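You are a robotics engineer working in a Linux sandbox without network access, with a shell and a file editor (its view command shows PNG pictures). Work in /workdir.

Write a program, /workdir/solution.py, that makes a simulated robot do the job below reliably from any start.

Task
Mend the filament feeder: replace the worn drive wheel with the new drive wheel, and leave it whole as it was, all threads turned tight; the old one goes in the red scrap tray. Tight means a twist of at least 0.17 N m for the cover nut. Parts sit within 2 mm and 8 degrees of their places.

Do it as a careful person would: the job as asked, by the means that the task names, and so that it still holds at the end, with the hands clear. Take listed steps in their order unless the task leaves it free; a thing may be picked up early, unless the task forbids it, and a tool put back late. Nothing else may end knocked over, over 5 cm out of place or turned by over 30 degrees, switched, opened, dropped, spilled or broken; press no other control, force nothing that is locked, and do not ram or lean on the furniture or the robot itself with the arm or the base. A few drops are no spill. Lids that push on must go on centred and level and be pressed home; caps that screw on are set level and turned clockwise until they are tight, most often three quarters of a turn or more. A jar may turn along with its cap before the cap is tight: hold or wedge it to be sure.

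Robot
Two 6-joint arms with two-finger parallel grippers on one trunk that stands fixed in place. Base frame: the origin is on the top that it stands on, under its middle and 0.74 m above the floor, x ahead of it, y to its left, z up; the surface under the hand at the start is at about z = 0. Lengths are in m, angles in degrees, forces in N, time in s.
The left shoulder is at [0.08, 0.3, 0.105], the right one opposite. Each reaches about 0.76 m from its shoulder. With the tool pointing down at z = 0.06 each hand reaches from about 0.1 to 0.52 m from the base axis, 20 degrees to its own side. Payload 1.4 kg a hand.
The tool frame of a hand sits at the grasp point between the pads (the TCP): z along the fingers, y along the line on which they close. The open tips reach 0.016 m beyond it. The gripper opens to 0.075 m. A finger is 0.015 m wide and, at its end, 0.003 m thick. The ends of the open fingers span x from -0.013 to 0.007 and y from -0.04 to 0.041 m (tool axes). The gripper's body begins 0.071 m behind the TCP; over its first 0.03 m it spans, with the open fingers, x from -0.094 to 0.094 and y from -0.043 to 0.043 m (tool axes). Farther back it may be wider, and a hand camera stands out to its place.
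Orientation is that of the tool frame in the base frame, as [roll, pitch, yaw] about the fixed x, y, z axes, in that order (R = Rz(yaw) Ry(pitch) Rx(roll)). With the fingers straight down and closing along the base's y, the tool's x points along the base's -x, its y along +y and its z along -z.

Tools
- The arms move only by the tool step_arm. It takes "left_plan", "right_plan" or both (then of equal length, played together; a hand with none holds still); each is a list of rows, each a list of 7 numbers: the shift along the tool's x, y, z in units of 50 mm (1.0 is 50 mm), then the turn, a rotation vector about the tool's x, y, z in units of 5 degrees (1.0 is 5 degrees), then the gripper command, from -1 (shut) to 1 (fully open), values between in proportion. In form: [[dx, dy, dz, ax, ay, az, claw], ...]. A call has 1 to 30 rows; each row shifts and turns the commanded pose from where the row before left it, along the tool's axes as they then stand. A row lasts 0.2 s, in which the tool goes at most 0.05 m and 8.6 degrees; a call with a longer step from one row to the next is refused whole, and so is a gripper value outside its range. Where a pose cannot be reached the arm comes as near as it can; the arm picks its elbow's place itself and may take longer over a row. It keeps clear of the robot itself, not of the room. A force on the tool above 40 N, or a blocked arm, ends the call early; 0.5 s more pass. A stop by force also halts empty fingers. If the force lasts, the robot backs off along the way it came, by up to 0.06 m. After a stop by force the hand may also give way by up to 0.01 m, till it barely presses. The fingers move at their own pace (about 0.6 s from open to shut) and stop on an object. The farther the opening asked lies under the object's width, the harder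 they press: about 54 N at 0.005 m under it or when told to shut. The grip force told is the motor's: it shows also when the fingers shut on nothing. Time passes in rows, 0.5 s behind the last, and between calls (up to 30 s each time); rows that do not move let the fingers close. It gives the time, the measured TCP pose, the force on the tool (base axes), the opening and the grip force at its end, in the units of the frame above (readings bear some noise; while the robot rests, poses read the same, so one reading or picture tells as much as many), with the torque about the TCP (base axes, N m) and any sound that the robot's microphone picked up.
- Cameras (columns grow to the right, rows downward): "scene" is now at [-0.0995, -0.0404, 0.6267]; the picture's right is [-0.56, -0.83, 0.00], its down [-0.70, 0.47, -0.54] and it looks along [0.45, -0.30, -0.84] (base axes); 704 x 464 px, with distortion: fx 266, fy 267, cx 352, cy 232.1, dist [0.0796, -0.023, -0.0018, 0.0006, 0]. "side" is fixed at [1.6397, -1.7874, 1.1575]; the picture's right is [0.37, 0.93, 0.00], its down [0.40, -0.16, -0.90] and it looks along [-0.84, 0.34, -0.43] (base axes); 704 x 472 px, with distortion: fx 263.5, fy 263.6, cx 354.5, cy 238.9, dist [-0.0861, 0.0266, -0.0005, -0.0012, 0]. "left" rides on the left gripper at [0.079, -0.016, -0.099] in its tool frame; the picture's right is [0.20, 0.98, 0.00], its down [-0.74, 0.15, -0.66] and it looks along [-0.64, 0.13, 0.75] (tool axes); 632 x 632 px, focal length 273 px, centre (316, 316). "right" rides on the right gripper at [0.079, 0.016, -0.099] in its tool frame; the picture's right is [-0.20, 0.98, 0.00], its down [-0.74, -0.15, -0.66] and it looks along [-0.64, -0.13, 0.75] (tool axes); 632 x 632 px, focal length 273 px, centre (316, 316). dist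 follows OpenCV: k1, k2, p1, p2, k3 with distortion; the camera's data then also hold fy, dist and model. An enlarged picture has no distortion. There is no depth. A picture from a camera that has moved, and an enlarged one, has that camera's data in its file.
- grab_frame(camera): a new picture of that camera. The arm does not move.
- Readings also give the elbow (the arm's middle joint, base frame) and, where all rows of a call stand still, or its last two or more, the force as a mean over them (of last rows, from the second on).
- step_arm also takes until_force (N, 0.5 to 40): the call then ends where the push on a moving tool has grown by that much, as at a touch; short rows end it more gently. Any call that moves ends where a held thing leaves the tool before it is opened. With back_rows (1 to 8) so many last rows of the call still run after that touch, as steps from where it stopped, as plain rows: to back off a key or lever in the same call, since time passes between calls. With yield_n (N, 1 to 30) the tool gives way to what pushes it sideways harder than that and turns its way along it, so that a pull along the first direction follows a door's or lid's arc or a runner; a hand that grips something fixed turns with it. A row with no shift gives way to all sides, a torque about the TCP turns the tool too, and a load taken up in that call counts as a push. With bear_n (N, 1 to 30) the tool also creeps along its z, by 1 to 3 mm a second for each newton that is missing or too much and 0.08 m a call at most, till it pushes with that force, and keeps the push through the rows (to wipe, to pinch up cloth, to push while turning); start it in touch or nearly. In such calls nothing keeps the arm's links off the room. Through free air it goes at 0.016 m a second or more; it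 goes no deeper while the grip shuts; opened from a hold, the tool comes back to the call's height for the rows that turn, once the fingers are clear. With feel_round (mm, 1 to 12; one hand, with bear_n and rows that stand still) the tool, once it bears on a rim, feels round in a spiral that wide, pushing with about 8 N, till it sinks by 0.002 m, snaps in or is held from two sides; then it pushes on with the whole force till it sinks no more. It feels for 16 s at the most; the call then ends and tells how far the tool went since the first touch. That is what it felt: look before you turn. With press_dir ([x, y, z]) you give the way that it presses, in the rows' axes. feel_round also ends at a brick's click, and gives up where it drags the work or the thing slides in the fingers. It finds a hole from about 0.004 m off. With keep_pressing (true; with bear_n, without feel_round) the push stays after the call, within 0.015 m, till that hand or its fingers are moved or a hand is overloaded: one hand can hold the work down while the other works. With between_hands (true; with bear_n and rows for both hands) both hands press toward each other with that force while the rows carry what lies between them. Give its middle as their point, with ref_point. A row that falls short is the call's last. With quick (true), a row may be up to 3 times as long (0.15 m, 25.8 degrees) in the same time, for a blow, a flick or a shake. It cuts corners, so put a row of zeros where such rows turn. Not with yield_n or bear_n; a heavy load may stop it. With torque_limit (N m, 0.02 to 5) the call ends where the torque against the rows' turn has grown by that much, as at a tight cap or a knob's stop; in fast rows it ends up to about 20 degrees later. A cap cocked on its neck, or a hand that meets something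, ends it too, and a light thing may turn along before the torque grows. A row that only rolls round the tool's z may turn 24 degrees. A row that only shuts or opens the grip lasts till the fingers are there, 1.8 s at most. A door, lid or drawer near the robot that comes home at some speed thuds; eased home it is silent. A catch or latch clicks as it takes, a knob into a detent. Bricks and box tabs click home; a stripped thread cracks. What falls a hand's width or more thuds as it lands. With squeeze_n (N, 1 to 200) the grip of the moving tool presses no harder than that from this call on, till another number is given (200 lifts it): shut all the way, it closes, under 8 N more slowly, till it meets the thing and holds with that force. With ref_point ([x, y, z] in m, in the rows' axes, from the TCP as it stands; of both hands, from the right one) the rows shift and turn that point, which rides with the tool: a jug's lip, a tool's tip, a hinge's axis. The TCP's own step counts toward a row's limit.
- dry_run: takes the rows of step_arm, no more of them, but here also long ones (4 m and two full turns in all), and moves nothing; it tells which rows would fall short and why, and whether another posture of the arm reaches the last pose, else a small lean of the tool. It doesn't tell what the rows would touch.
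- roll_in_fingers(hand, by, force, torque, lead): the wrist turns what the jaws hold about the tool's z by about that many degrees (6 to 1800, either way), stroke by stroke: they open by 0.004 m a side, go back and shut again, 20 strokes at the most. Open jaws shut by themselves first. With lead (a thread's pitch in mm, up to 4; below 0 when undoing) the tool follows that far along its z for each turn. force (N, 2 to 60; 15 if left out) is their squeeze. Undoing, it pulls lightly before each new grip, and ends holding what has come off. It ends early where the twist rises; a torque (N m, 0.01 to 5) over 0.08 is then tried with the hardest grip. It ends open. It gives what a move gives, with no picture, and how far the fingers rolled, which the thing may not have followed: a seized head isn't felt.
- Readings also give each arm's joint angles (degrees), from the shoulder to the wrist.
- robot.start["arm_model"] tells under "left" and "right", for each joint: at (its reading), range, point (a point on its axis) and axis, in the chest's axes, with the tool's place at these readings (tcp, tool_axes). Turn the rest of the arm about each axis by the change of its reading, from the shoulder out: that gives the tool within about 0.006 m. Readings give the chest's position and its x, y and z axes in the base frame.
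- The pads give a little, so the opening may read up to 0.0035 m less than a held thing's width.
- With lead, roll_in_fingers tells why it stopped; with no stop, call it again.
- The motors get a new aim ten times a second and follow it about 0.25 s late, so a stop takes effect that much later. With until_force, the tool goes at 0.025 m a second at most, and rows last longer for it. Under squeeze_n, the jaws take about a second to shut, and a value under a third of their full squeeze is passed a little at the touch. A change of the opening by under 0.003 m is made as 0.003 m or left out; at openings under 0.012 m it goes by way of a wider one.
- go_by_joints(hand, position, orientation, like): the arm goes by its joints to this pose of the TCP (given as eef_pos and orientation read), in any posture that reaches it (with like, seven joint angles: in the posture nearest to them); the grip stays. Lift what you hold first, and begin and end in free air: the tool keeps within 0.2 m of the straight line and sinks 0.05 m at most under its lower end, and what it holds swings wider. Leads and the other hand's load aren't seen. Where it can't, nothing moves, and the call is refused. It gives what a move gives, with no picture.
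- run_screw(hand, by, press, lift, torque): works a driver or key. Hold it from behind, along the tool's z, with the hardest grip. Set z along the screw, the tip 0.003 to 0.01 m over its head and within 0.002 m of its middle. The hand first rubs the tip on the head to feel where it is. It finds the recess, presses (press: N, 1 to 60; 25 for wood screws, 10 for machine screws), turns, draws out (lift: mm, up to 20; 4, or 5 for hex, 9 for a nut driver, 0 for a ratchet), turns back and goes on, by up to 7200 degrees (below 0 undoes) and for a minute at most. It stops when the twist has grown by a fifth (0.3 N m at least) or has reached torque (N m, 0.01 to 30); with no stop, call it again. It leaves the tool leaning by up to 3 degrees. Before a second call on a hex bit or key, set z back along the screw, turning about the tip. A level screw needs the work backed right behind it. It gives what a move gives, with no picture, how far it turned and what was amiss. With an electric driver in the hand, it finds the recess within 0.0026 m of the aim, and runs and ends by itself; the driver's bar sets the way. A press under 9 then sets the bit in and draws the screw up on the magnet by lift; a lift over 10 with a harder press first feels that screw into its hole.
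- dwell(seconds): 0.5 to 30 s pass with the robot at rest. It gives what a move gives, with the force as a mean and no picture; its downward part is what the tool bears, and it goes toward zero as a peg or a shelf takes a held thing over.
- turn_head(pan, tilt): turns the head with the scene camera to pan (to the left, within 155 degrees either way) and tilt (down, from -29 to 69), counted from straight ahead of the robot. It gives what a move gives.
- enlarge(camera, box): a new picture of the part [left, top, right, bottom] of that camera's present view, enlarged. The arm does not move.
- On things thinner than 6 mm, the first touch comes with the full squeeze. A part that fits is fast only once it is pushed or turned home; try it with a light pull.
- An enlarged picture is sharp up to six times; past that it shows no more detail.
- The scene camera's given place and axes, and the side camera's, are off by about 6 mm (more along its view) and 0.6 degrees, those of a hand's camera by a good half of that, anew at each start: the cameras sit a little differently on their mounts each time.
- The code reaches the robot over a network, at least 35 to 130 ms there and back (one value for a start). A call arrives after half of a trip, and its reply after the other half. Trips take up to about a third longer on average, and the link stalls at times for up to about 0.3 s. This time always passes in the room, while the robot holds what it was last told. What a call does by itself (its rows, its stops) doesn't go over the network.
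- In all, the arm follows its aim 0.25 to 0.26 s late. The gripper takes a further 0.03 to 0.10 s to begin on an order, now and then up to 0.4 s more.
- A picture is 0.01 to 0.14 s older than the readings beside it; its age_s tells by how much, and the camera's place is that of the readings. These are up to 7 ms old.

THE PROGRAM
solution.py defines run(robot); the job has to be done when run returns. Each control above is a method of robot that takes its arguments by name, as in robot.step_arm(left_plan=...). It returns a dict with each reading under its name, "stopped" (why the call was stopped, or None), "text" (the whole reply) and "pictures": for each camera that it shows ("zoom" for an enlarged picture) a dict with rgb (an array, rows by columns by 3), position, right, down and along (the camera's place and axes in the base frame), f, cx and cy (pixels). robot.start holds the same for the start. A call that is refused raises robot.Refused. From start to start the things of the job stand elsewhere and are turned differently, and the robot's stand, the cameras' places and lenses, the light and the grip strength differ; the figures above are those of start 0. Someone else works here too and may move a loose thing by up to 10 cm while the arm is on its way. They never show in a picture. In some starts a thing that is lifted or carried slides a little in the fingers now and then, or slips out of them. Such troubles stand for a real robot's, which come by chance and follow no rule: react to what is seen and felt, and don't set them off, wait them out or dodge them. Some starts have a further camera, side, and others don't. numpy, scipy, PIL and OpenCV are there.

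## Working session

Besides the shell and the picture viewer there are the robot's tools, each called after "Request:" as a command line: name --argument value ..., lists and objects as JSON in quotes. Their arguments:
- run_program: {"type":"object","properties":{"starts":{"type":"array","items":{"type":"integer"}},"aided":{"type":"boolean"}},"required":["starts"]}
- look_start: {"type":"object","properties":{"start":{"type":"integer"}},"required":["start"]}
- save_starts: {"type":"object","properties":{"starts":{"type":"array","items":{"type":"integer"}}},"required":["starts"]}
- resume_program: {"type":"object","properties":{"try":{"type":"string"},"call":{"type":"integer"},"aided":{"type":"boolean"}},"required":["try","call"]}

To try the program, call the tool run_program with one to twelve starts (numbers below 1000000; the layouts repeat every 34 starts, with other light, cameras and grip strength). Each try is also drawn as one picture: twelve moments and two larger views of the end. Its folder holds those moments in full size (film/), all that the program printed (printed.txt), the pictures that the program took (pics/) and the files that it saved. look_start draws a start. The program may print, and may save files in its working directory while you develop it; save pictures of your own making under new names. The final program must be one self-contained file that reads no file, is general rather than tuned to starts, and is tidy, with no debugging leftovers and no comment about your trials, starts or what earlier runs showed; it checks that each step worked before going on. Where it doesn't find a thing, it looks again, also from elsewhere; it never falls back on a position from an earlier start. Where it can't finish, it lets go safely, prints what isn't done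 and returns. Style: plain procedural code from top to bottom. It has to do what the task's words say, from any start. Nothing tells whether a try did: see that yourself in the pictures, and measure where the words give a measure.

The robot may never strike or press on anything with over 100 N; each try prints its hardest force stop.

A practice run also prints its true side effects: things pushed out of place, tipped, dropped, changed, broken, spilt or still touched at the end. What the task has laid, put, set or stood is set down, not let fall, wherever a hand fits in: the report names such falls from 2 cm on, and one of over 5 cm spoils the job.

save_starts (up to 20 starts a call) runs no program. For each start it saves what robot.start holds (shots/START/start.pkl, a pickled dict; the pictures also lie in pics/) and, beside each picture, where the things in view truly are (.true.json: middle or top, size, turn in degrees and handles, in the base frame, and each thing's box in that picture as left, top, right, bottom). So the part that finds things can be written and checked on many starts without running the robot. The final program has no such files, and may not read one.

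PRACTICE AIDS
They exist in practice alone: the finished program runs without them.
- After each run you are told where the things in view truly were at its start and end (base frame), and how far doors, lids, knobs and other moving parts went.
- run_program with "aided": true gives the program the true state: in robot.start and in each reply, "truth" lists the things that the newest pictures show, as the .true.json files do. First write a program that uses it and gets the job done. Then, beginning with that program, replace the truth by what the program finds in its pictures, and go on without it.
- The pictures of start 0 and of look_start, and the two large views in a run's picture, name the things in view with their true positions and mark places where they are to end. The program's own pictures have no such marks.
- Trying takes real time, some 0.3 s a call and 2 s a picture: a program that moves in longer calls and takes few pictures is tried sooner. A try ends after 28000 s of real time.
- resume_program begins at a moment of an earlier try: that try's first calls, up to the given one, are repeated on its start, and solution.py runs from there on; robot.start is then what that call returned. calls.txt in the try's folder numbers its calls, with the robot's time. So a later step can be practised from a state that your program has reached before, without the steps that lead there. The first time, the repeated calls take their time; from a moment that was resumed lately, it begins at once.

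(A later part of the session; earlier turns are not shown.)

```bash
cd /workdir && wc -l *.py *.sh && cat build.sh s.sh d.sh && cat vis.py
```

```text
   159 arm.py
   209 arm_old.py
    28 ba1.py
    40 calib.py
    90 devlib.py
    56 dv.py
    47 dw.py
    14 exp.py
    11 exp0.py
   124 find.py
    93 harness.py
    23 lg.py
    12 mont.py
   138 plan.py
    46 scene.py
   135 see.py
     6 sh1.py
     9 shot.py
  1249 solution.py
     1 stub.py
     9 summ.py
    15 t1.py
    16 t2.py
     8 t3.py
    63 t4.py
    31 t5.py
    37 t6.py
    10 t7.py
    12 t8.py
     6 t9.py
   319 task.py
   183 vis.py
     2 build.sh
     3 d.sh
     2 s.sh
  3206 total
#!/bin/bash
cd /workdir; cat vis.py arm.py scene.py calib.py see.py find.py plan.py task.py harness.py stub.py ${1:-exp.py} > solution.py; python3 -m py_compile solution.py
#!/bin/bash
/workdir/d.sh $1 | grep -E "==|TROUBLE|STOPPED|TEXT|level|FOUND|REFUSED|twists${2:+|$2}" | sed 's/the commanded pose is now the measured one//; s/(the readings are from after the stop)//; s/BELIEF \[[-0-9. ]*\] yaw -\?0.0 tilt 0.0//; s/\/workdir\/runs\///' | cut -c1-200
#!/bin/bash
# d.sh RUN [exclude-regex]
for f in /workdir/runs/$(printf %03d $1)_*/dev.txt; do echo "== $f"; grep -Ev "${2:-^$}" $f | sed 's/lead \[[^]]*\]//; s/play \[.*//; s/  */ /g; s/\[ /[/g' | cut -c1-${3:-260}; done
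import numpy as np, cv2
from scipy.spatial.transform import Rotation as Rot

def frame(R=None, t=(0, 0, 0)):
    T = np.eye(4)
    if R is not None:
        T[:3, :3] = R
    T[:3, 3] = t
    return T
def turn(v):
    return cv2.Rodrigues(np.radians(np.asarray(v, float)))[0]
def turn_of(R):
    return Rot.from_matrix(R[:3, :3]).as_rotvec(degrees=True)
def flat(x, y, z=0.0, yaw=0.0):
    return frame(turn([0, 0, yaw]), (x, y, z))
inv = np.linalg.inv
def carry(T, X):
    return np.asarray(X, float) @ T[:3, :3].T + T[:3, 3]
def camera_pose(p):
    U, _, V = np.linalg.svd(np.c_[p['right'], p['down'], p['along']])
    return frame(U @ V, np.asarray(p['position']) * 1000)
def pixels(p, X):
    z = np.maximum(X[..., 2], 5.0)
    return np.stack([p['f'] * X[..., 0] / z + p['cx'] - .5, p['f'] * X[..., 1] / z + p['cy'] - .5], -1)
def slab(hx, hy, cut, z0, z1, bevel=0.0, at=(0, 0)):
    out = []
    for b, z in ((bevel, z0), (0, z0 + bevel), (0, z1 - bevel), (bevel, z1)):
        for sx in (1, -1):
            for sy in (1, -1):
                out += [(at[0] + sx * (hx - b), at[1] + sy * (hy - cut - .41 * b), z), (at[0] + sx * (hx - cut - .41 * b), at[1] + sy * (hy - b), z)]
    return np.array(out, float)
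def drum(r, z0, z1, bevel=0.0, at=(0, 0), n=48):
    a = np.arange(n) * 2 * np.pi / n
    return np.vstack([np.c_[at[0] + (r - b) * np.cos(a), at[1] + (r - b) * np.sin(a), np.full(n, z)]
                      for b, z in ((bevel, z0), (0, z0 + bevel), (0, z1 - bevel), (bevel, z1))])
RIM = 144
def rim(r, z, lobes=0, depth=0.0, at=(0, 0)):
    a = np.arange(RIM) * 2 * np.pi / RIM
    r = r - depth * np.abs(np.sin(a * lobes / 2)) ** 1.6
    return np.c_[at[0] + r * np.cos(a), at[1] + r * np.sin(a), np.full(RIM, z)]
def ramp(x, a, b):
    return np.clip((x - a) / (b - a), 0, 1)
def likeness(rgb, colour):
    r, g, b = np.moveaxis(np.asarray(rgb, np.float32), -1, 0)
    top = np.maximum(np.maximum(r, g), b) + 6
    warm, hue = (r - b) / top, (g - b) / np.maximum(r - b, 1)
    if colour == 'orange':
        return ramp(warm, .25, .45) * ramp(hue, .13, .24) * ramp(hue, .62, .52)
    if colour == 'red':
        return ramp(warm, .2, .4) * ramp(hue, .24, .13)
    if colour == 'brass':
        return ramp(warm, .12, .35) * ramp(hue, .5, .6)
    if colour == 'blue':
        return ramp((b - g) / top, .2, .32)
    if colour == 'dark':
        return ramp(np.abs(warm), .35, .15) * ramp(top, 150, 90)
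    if colour == 'grey':
        return ramp(np.abs(warm), .3, .1)
    if colour == 'bench':
        return ramp(warm, -.06, -.12) * ramp((b - g) / top, .24, .17)
    if colour == 'paper':
        return ramp(warm, -.06, 0) * ramp(warm, .3, .2) * ramp(top, 70, 110)
    if colour == 'vivid':
        return ramp(np.abs(warm), .35, .55)
    return np.full(r.shape, .6)
def outline(p, X, spacing=5.0):
    """Points along the outline of a convex body (camera axes), with outward normals in the picture."""
    uv = pixels(p, X)
    i = np.arange(RIM) if len(X) == RIM else cv2.convexHull(uv.astype(np.float32), returnPoints=False)[:, 0]
    j = np.roll(i, -1)
    side = uv[j] - uv[i]
    length = np.linalg.norm(side, axis=1) + 1e-9
    ends = np.cumsum(length)
    s = np.arange(spacing / 2, ends[-1], max(spacing, ends[-1] / 1500))
    k = np.searchsorted(ends, s)
    w = 1 - (ends[k] - s) / length[k]
    za, zb = np.maximum(X[i[k], 2], 5), np.maximum(X[j[k], 2], 5)
    w = (w * za / (w * za + (1 - w) * zb))[:, None]
    P = X[i[k]] * (1 - w) + X[j[k]] * w
    n = np.c_[side[k, 1], -side[k, 0]] / length[k, None]
    n *= np.sign(np.sum(n * (pixels(p, P) - uv[i].mean(0)), 1))[:, None]
    return P, n
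def paint(mask, p, X, grow):
    hull = cv2.convexHull(np.clip(pixels(p, X), -2e4, 2e4).round().astype(np.int32))
    cv2.fillConvexPoly(mask, hull, 1)
    if grow: cv2.polylines(mask, [hull], True, 1, int(2 * grow + 1))
def visible(p, T, bodies, hidden, spacing=5.0):
    """Bodies come nearest first, as (corners, colour); those without a colour only hide others."""
    mask = hidden.copy()
    H, W = mask.shape
    out = []
    for b, (X, colour) in enumerate(bodies):
        X = carry(T, X)
        if colour:
            P, n = outline(p, X, spacing)
            uv = pixels(p, P).round().astype(int)
            ok = (uv.min(1) > 4) & (uv[:, 0] < W - 5) & (uv[:, 1] < H - 5) & (P[:, 2] > 20)
            ok[ok] = mask[uv[ok, 1], uv[ok, 0]] == 0
            if ok.any():
                out.append((P[ok], n[ok], colour, b))
        paint(mask, p, X, 3)
    return out
def edge_scores(p, P, n, colour, reach):
    d = np.arange(-reach - 4, reach + 5, dtype=np.float32)
    g = pixels(p, P)[:, None] + n[:, None] * d[None, :, None]
    along = np.c_[-n[:, 1], n[:, 0]][:, None]
    line = np.mean([cv2.remap(p['soft'], (g + k * along).astype(np.float32), None, cv2.INTER_LINEAR, borderMode=cv2.BORDER_REPLICATE)
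                    for k in (-1.5, 0, 1.5)], 0)
    step = np.linalg.norm(line[:, 2:] - line[:, :-2], axis=2)
    a, b, c = step[:, 2:-4], step[:, 3:-3], step[:, 4:-2]
    like = likeness(line, colour)
    inside, outside = like[:, 1:-7], like[:, 7:-1]
    if colour == 'dark':
        outside = outside * ramp(line[:, 7:-1].sum(2) / (line[:, 1:-7].sum(2) + 9), 1.6, 1)
    level = b / (np.linalg.norm(line[:, 4:-4], axis=2) + 40)
    score = level / (level + .1) * (.1 + inside) * (1.15 - outside) * ((b >= a) & (b > c)) * (b > 4)
    return score, d[4:-4] + np.clip(.5 * (a - c) / np.minimum(a - 2 * b + c, -1e-6), -.5, .5)
def find_edges(p, P, n, colour, reach):
    score, d = edge_scores(p, P, n, colour, reach)
    k = (score * np.exp(-.5 * (d / (reach * .8)) ** 2)).argmax(1)
    r = np.arange(len(k))
    return d[r, k], score[r, k]
def shifted(T, centre, x):
    return T @ frame(t=centre + x[:3]) @ frame(turn(x[3:])) @ frame(t=-np.asarray(centre, float))
def search(p, T0, bodies, hidden, centre, loose, reach):
    """A wide, rough search round the pose T0 for the place where most of the outline lies on edges."""
    seen = visible(p, T0, bodies, hidden, 7)
    if not seen:
        return T0
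    P, n = (np.vstack([s[k] for s in seen]) for k in (0, 1))
    score = np.vstack([edge_scores(p, *s[:3], reach)[0] for s in seen]).astype(np.float32)
    score[:, [0, -1]] = 0
    J = jacobian(p, P, n, carry(T0, centre)) @ np.kron(np.eye(2), T0[:3, :3]) * loose
    rng = np.random.default_rng(0)
    best = np.zeros((1, 6))
    last = 1e3
    for width in np.geomspace(max(reach / 5, 2), 1.5, 7):
        field = np.max([np.roll(np.pad(score, ((0, 0), (40, 40))), k, 1) * np.exp(-.5 * (k / width) ** 2)
                        for k in range(-int(2 * width), int(2 * width) + 1)], 0)
        root = np.linalg.cholesky(inv(np.eye(6) + J.T @ J / len(J) * 3 / last ** 2))
        x = np.vstack([best, best[rng.integers(len(best), size=2500)] + rng.normal(size=(2500, 6)) @ root.T])
        k = np.clip(np.rint(x @ J.T).astype(int) + reach + 40, 0, field.shape[1] - 1)
        value = field[np.arange(len(J)), k].mean(1) - .002 * (x ** 2).sum(1)
        best, last = x[np.argsort(-value)[:30]], width
    return shifted(T0, centre, best[0] * loose)
def jacobian(p, P, n, centre):
    z = P[:, 2]
    G = p['f'] / z[:, None] * np.c_[n, -(n[:, 0] * P[:, 0] + n[:, 1] * P[:, 1]) / z]
    return np.c_[G, np.radians(np.cross(P - centre, G))]
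def fit(p, T0, bodies, hidden, centre, loose, reaches=(16, 8, 4, 3), first=None):
    """Moves the pose T0 (thing in camera) till the outlines lie on edges. loose: spread of the guess in the thing's axes."""
    T = T0.copy() if first is None else first
    D = inv(T0) @ T
    x = np.r_[carry(D, centre) - centre, turn_of(D)]
    prior = np.diag(1 / np.asarray(loose, float) ** 2)
    B = np.kron(np.eye(2), T0[:3, :3])
    for reach in reaches:
        seen = visible(p, T, bodies, hidden)
        if not seen:
            return T0, dict(share=0, count=0)
        P, n = (np.vstack([s[k] for s in seen]) for k in (0, 1))
        off, score = np.hstack([find_edges(p, *s[:3], reach) for s in seen])
        J = jacobian(p, P, n, carry(T, centre)) @ B
        dx = np.zeros(6)
        for scale in np.geomspace(reach * .7, max(.7, reach * .15), 8):
            w = np.minimum(score, .5) / (1 + ((off - J @ dx) / scale) ** 2) ** 2
            H = J.T @ (J * w[:, None]) + prior
            dx = np.linalg.solve(H, J.T @ (w * off) - prior @ x)
        x += dx
        T = shifted(T0, centre, x)
    miss = off - J @ dx
    good = (np.abs(miss) < 1.5) & (score > .08)
    body = np.hstack([np.full(len(s[0]), s[3]) for s in seen])
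    return T, dict(share=good.mean(), count=good.sum(), good=good, miss=miss, score=score, body=body, n=n, uv=pixels(p, P) + n * off[:, None], spread=np.sqrt(np.diag(inv(H))), x=x, H=H - prior)
def fingers(width):
    shape = ((16.2, -3.5, 4.8, .15, 2), (14.7, -7.1, 6.3, .15, 2.8), (-13, -29.3, 6.3, .4, 7.9), (-66, -74, 7, 1, 30))
    rings = [[[(x, s * (width / 2 + y), z) for x, y in ((x0, gap), (x1, gap), (x1, thick), (x0, thick / 2))]
              for z, x0, x1, gap, thick in shape] for s in (1, -1)]
    palm = [(x, y, z) for x in (-75, 12) for y in (-55, 55) for z in (-64, -160)]
    return [np.array(X, float) for X in [palm] + [r[2] + r[3] for r in rings] + [r[0] + r[1] + r[2] for r in rings]]
def soften(p):
    p['soft'] = cv2.GaussianBlur(p['rgb'].astype(np.float32), (0, 0), .8)
    return p
```

```bash
cd /workdir && cat arm.py scene.py calib.py
```

```text
import itertools
from types import SimpleNamespace

S = SimpleNamespace(held=None, hand=None)
class Trouble(Exception):
    """A step went wrong and may be tried again."""
class Hopeless(Exception):
    """The job cannot be finished."""
JOINTS = [0, 1, 3, 4, 5, 6]
LAG_UP = np.array([.35, .95, .70, .60, .62, .50])
LAG_DOWN = np.array([.35, 1.10, 1.00, .65, .62, .50])
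PLAY = np.array([.17, .08, .08, .15, .12, .25])
MOUNT = np.array([3.5, 3, 3.5, .4, .4, .4])

def chain(q):
    """Tool pose for the joint angles q, and its motion (mm, degrees) for a degree of each joint."""
    T, axes, points = np.eye(4), [], []
    for a, p, d in zip(S.axes, S.points, q - S.zero):
        axes.append(T[:3, :3] @ a)
        points.append(carry(T, p))
        R = turn(a * d)
        T = T @ frame(R, p - R @ p)
    T = T @ S.tool0
    return T, np.vstack([np.radians(np.cross(axes, T[:3, 3] - np.array(points))).T, np.array(axes).T])
def gap(T, goal):
    return np.r_[goal[:3, 3] - T[:3, 3], turn_of(goal[:3, :3] @ T[:3, :3].T)]
def angles(goal, q, low=-999, high=999):
    """Joint angles for a pose; where a joint meets its limit, the place is kept and the tool leans."""
    weight = np.array([1, 1, 1, .1, .1, .1])
    for _ in range(40):
        T, J = chain(q)
        e, J = gap(T, goal) * weight, J * weight[:, None]
        while True:
            d = np.linalg.solve(J.T @ J + 1e-6 * np.eye(6), J.T @ e)
            held = (q <= low) & (d < 0) | (q >= high) & (d > 0)
            if not held.any():
                break
            J[:, held.argmax()] = 0
        if np.abs(d).max() < 1e-3:
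            break
        q = np.clip(q + d * min(1, 20 / np.abs(d).max()), low, high)
    return q
def take_arm(hand):
    start = S.start
    m = start['arm_model'][hand]
    chest = frame(np.array(start['chest axes']).T, np.array(start['chest position']) * 1000)
    S.hand = hand
    S.axes = np.array(m['axis'])[JOINTS] @ chest[:3, :3].T
    S.axes /= np.linalg.norm(S.axes, axis=1)[:, None]
    S.points = carry(chest, np.array(m['point'])[JOINTS] * 1000)
    S.zero, S.range = np.array(m['at'])[JOINTS], np.array(m['range'])[JOINTS]
    S.tool0 = chest @ frame(Rot.from_matrix(np.array(m['tool_axes']).T).as_matrix(), np.array(m['tcp']) * 1000)
    S.bias, S.play, S.lead = np.zeros(6), np.zeros(6), np.zeros(6)
    S.opening = 75.0
    note(start)
    S.mount0 = S.mount = inv(camera_pose(start['pictures'][hand])) @ chain(S.q)[0]
def note(reply):
    h = S.hand
    S.reply = reply
    read = frame(Rot.from_euler('xyz', reply[h + '_orientation'], degrees=True).as_matrix(), np.array(reply[h + '_eef_pos']) * 1000)
    S.q = angles(read, np.array(reply[h + '_joint angles'])[JOINTS])
    S.width = reply[h + '_grip_width'] * 1000
    S.force = np.array(reply[h + '_contact_force'])
    S.torque = np.array(reply[h + '_wrist_torque'])
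    return reply
def hand_pose(q=None):
    return chain((S.q if q is None else q) + S.bias + S.play)[0]
def posture(goal):
    """Motor angles for a true pose."""
    out = carry(goal, (-44, 0, -200)) - S.points[0]
    bearing = np.degrees(np.arctan2(out[1], out[0]))
    q = np.array([bearing * S.axes[0, 2], 25, 90, 65, 90, wrap(yaw_of(goal) - bearing - 180) * S.axes[5, 2]])
    off = S.bias + S.play
    return angles(goal, q, off + (-999, -999, 26, -999, -999, -999), off + (999, 999, 999, S.range[3, 1] - 1, 999, 999)) - off
def upright(point, yaw):
    """The pose with the fingers straight down and the tool's x (the camera's side) at this yaw."""
    return frame(turn([0, 0, yaw]) @ np.diag([1.0, -1, -1]), point)
def yaw_of(T):
    return np.degrees(np.arctan2(T[1, 0], T[0, 0]))
def wrap(a, period=360):
    return (a + period / 2) % period - period / 2
def send(aims, **how):
    """Runs the motors' aims through these joint angles. S.lead is how far the aim is ahead of the joints."""
    last, rows = S.q + S.lead, []
    for aim in aims:
        step = gap(chain(last)[0], chain(aim)[0])
        n = int(max(np.linalg.norm(step[:3]) / 45, np.linalg.norm(step[3:]) / 8) / (2.8 if how.get('quick') else 1)) + 1
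        poses = [chain(q)[0] for q in np.linspace(last, aim, n + 1)]
        for D in (inv(A) @ B for A, B in zip(poses, poses[1:])):
            rows.append([round(float(v), 6) for v in (*D[:3, 3] / 50, *turn_of(D) / 5, S.opening / 37.5 - 1)])
        last = aim
    for k in range(0, len(rows), 30):
        stop = note(S.robot.step_arm(**{S.hand + '_plan': rows[k:k + 30]}, **how))['stopped']
        if stop:
            break
    S.lead = np.zeros(6) if stop else last - S.q
    if S.held and S.opening == 0 and S.width < S.held.width - 5:
        part, S.held = S.held, None
        part.pose, part.state = hand_pose() @ part.grasp, 'lost'
        raise Trouble(f'the {part.name} left the fingers')
    if stop and not {'until_force', 'torque_limit'} & set(how):
        raise Trouble('the hand met something')
    return bool(stop)
def lag(step):
    return np.where(step > 0, LAG_UP, -LAG_DOWN) * ramp(np.abs(step), .02, .08)
def relearn(moved):
    sure = .5 * ramp(np.abs(moved), .1, .5)
    S.lead = np.clip((1 - sure) * S.lead + sure * lag(moved), -1.5 * LAG_DOWN, 1.5 * LAG_UP)
def travel(*goals, pace=20.0, swing=6.5, **how):
    """Straight lines through the poses, with the joints' friction allowed for."""
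    path = [S.q]
    for goal in goals:
        a, b = path[-1], posture(goal)
        A, B = hand_pose(a), hand_pose(b)
        n = int(max(np.linalg.norm(gap(A, B)[:3]) / pace, (abs(b - a)[0] + abs(b - a)[5] + abs(np.sum((b - a)[1:4]))) / swing)) + 1
        for w in np.arange(1, n + 1) / n:
            q = a + w * (b - a)
            path.append(posture(frame(hand_pose(q)[:3, :3], A[:3, 3] + w * (B - A)[:3, 3])))
    aims = [b + lag(b - a) for a, b in zip(path, path[1:])]
    return send([S.q + lag(path[1] - S.q) * .8] + aims + aims[-1:], **how)
def settle(goal, tolerance, point=(0, 0, 10), tries=8):
    """Small corrections by as few joints as will do, till a point of the tool is where the goal puts it."""
    tolerance = np.asarray(tolerance, float)[[0, 0, 1, 2, 2, 3]]
    offset = frame(t=point)
    goal = hand_pose(posture(goal)) @ offset
    for k in range(tries + 1):
        T, J = chain(S.q + S.bias + S.play)
        J[:3] += np.radians(np.cross(J[3:].T, T[:3, :3] @ point)).T
        e, J = gap(T @ offset, goal) / tolerance, J / tolerance[:, None]
        if max(np.hypot(*e[:2]), np.hypot(*e[3:5]), abs(e[2]), abs(e[5])) < 1:
            return True
        if k == tries:
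            return False
        options = []
        for use in itertools.product((0, 1), repeat=6):
            step = np.linalg.solve((J * use).T @ (J * use) + .02 * np.eye(6), (J * use).T @ e)
            left = e - J @ step
            options.append((8 * np.sum(np.maximum(np.abs(left) - .5, 0)) + left @ left + .012 * np.sum((J * use) ** 2), step))
        step = min(options[1:], key=lambda o: o[0])[1]
        before = S.q
        lead = np.where((step * S.lead > 0) & (np.abs(S.lead) > .8 * np.abs(lag(step))), S.lead, .8 * lag(step))
        send([S.q + step + lead] * 2)
        relearn(S.q - before)
def grip(opening, **how):
    S.opening = opening
    return send([S.q + S.lead], **how)
def spin(point, by, rise=0.0, **how):
    """Turns the upright tool about a point; above zero is clockwise, seen from above."""
    n, yaw = int(abs(by) / 40) + 1, yaw_of(hand_pose())
    return travel(*[upright(np.add(point, (0, 0, rise * w)), yaw - by * w) for w in np.arange(1, n + 1) / n], **how)
def room_to_turn(point, way, limit=110):
    """How far the upright tool can turn about a point, clockwise (way 1) or back (way -1)."""
    yaw = yaw_of(hand_pose())
    for by in range(0, 300, 5):
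        if -posture(upright(point, yaw - way * (by + 5)))[5] * way * S.axes[5, 2] > limit:
            break
    return by
def raised(T, by):
    return flat(0, 0, by) @ T
def grid(xs, ys, zs):
    return np.array(list(itertools.product(xs, ys, zs)), float)
def ground(p, uv, z):
    """The points at the height z that these pixels look at."""
    C = inv(p['view'])
    ray = np.c_[(np.asarray(uv) + .5 - (p['cx'], p['cy'])) / p['f'], np.ones(len(uv))] @ C[:3, :3].T
    return C[:3, 3] + ray * (z - C[2, 3]) / np.minimum(ray[:, 2:], -1e-3)
def sample(p, image, X, outside=0.0):
    u, v = np.moveaxis(np.rint(pixels(p, carry(p['view'], X))).astype(int), -1, 0)
    i, j = np.clip(v, 0, image.shape[0] - 1), np.clip(u, 0, image.shape[1] - 1)
    return np.where((i == v) & (j == u) & (p['hidden'][i, j] == 0), image[i, j], outside)
def shade(p, colour):
    if colour not in p:
        p[colour] = likeness(p['soft'], colour)
    return p[colour]
def tint_of(p, X):
    """Gains for red, green and blue that give the bench top, seen at most of these points, its own colour."""
    rgb = np.array([sample(p, p['soft'][..., k], X, np.nan) for k in range(3)]).T + 2
    tint = np.log(BENCH) - np.nanmedian(np.log(rgb / rgb.mean(1)[:, None]), 0)
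    return np.exp(np.clip(np.nan_to_num(tint - tint.mean()), -.2, .2)).astype(np.float32)
BENCH = (118, 135, 147)
def match(p, marks, yaws):
    """The pose on the bench at which a thing's marks, as (colour, points), best show their colours."""
    colour, (key, *_) = marks[0]
    uv = np.argwhere((shade(p, colour) > .4) & (p['hidden'] == 0))[:, ::-1]
    spots = ground(p, uv, key[2])
    spots = np.unique(np.rint(spots[np.hypot(spots[:, 0], spots[:, 1]) < 900] / (4, 4, 1)), axis=0) * (4, 4, 1)
    best = 0, None
    for yaw in yaws if len(spots) else ():
        R = turn([0, 0, yaw])
        origins, score = spots - R @ key, np.ones(len(spots))
        for colour, X in marks:
            score *= sample(p, shade(p, colour), origins[:, None] + X @ R.T, .4).mean(1)
            origins, score = origins[score > best[0]], score[score > best[0]]
        if len(score):
            best = score.max(), frame(R, origins[score.argmax()])
    return best[1], best[0] ** (1 / len(marks))
def border(hx, hy, z):
    return np.vstack([grid(np.linspace(-.8, .8, 7) * hx, (-hy, hy), [z]), grid((-hx, hx), np.linspace(-.8, .8, 5) * hy, [z])])
EASEL = frame(turn([62, 0, 0]))
FEEDER_MARKS = [('blue', grid((0, -8, 8), (0, -8, 8), [97])), ('orange', grid((-42, -32, -22, 22, 32, 42), (-17, 17), [79])),
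                ('grey', border(70, 50, 7)), ('bench', border(90, 70, 0))]
TRAY_MARKS = [('red', np.vstack([grid([0], [0], [3]), border(50, 32, 3)])), ('red', border(71, 51, 30)), ('bench', border(92, 72, 18))]
LEAFLET_MARKS = [('vivid', carry(EASEL, [(45, 92, 0), (-55, 78, 0), (145, 70, 0), (-150, 220, 0), (-55, 210, 0), (145, 222, 0)])),
                 ('paper', carry(EASEL, grid((-160, -70, 20, 70), (128, 255), [0]))),
                 ('paper', carry(EASEL, grid((-200, -120, 10, 50, 90, 130, 170, 200), [16], [0]))), ('bench', grid(range(-200, 201, 40), [-14], [0]))]
HEART = np.array([0, 0, 80.0])
def see_fingers(p):
    bodies = [(X, 'dark' if k > 2 else None) for k, X in enumerate(fingers(p['width']))]
    eye, clear = inv(S.mount0)[:3, 3], np.zeros_like(p['hidden'])
    T = search(p, search(p, S.mount0, bodies, clear, eye, MOUNT, 36), bodies, clear, eye, MOUNT, 12)
    T, info = fit(p, S.mount0, bodies, clear, eye, MOUNT, (5, 3, 3), T)
    if info['share'] > .85:
        S.finger_views.append(info)
        S.mount = T
    return info
def play_motion(q):
    T, J = chain(q + S.bias)
    J[:3] += np.radians(np.cross(J[3:].T, carry(S.feeder, HEART) - T[:3, 3])).T
    return np.kron(np.eye(2), S.feeder[:3, :3].T) @ J
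def calibrate():
    """Joint offsets, the camera's seat and the feeder's place that best explain all views so far."""
    eye = inv(S.mount0)[:3, 3]
    weights = []
    for q, T, H in S.views:
        J = play_motion(q) * PLAY
        weights.append(inv(np.linalg.cholesky(inv(H / 4 + 1e-4 * np.eye(6)) + J @ J.T)))
    def misfit(x):
        mount, feeder = shifted(S.mount0, eye, x[6:12]), S.feeder0 @ flat(*x[12:])
        out = [x / np.r_[[2] * 6, MOUNT, 10, 10, 1, 3]]
        out += [np.linalg.cholesky(v['H'] + 1e-6 * np.eye(6)).T @ (x[6:12] - v['x']) / np.sqrt(len(S.finger_views)) for v in S.finger_views]
        for (q, T, _), W in zip(S.views, weights):
            D = inv(mount @ inv(chain(q + x[:6])[0]) @ feeder) @ T
            out.append(W @ np.r_[carry(D, HEART) - HEART, turn_of(D)])
        return np.hstack(out)
    for _ in range(3):
        r = misfit(S.fitted)
        J = np.array([(misfit(S.fitted + d) - r) / .01 for d in .01 * np.eye(16)]).T
        S.fitted = S.fitted - np.linalg.lstsq(J, r, rcond=None)[0]
    x = S.fitted
    S.bias, S.mount, S.feeder, S.play = x[:6], shifted(S.mount0, eye, x[6:12]), S.feeder0 @ flat(*x[12:]), np.zeros(6)
def take_up_play(T, H):
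    S.play = np.zeros(6)
    D = inv(S.mount @ inv(hand_pose()) @ S.feeder) @ T
    J = play_motion(S.q)
    S.play = -np.linalg.solve(J.T @ H @ J + np.diag(.5 / PLAY ** 2), J.T @ H @ np.r_[carry(D, HEART) - HEART, turn_of(D)])
```

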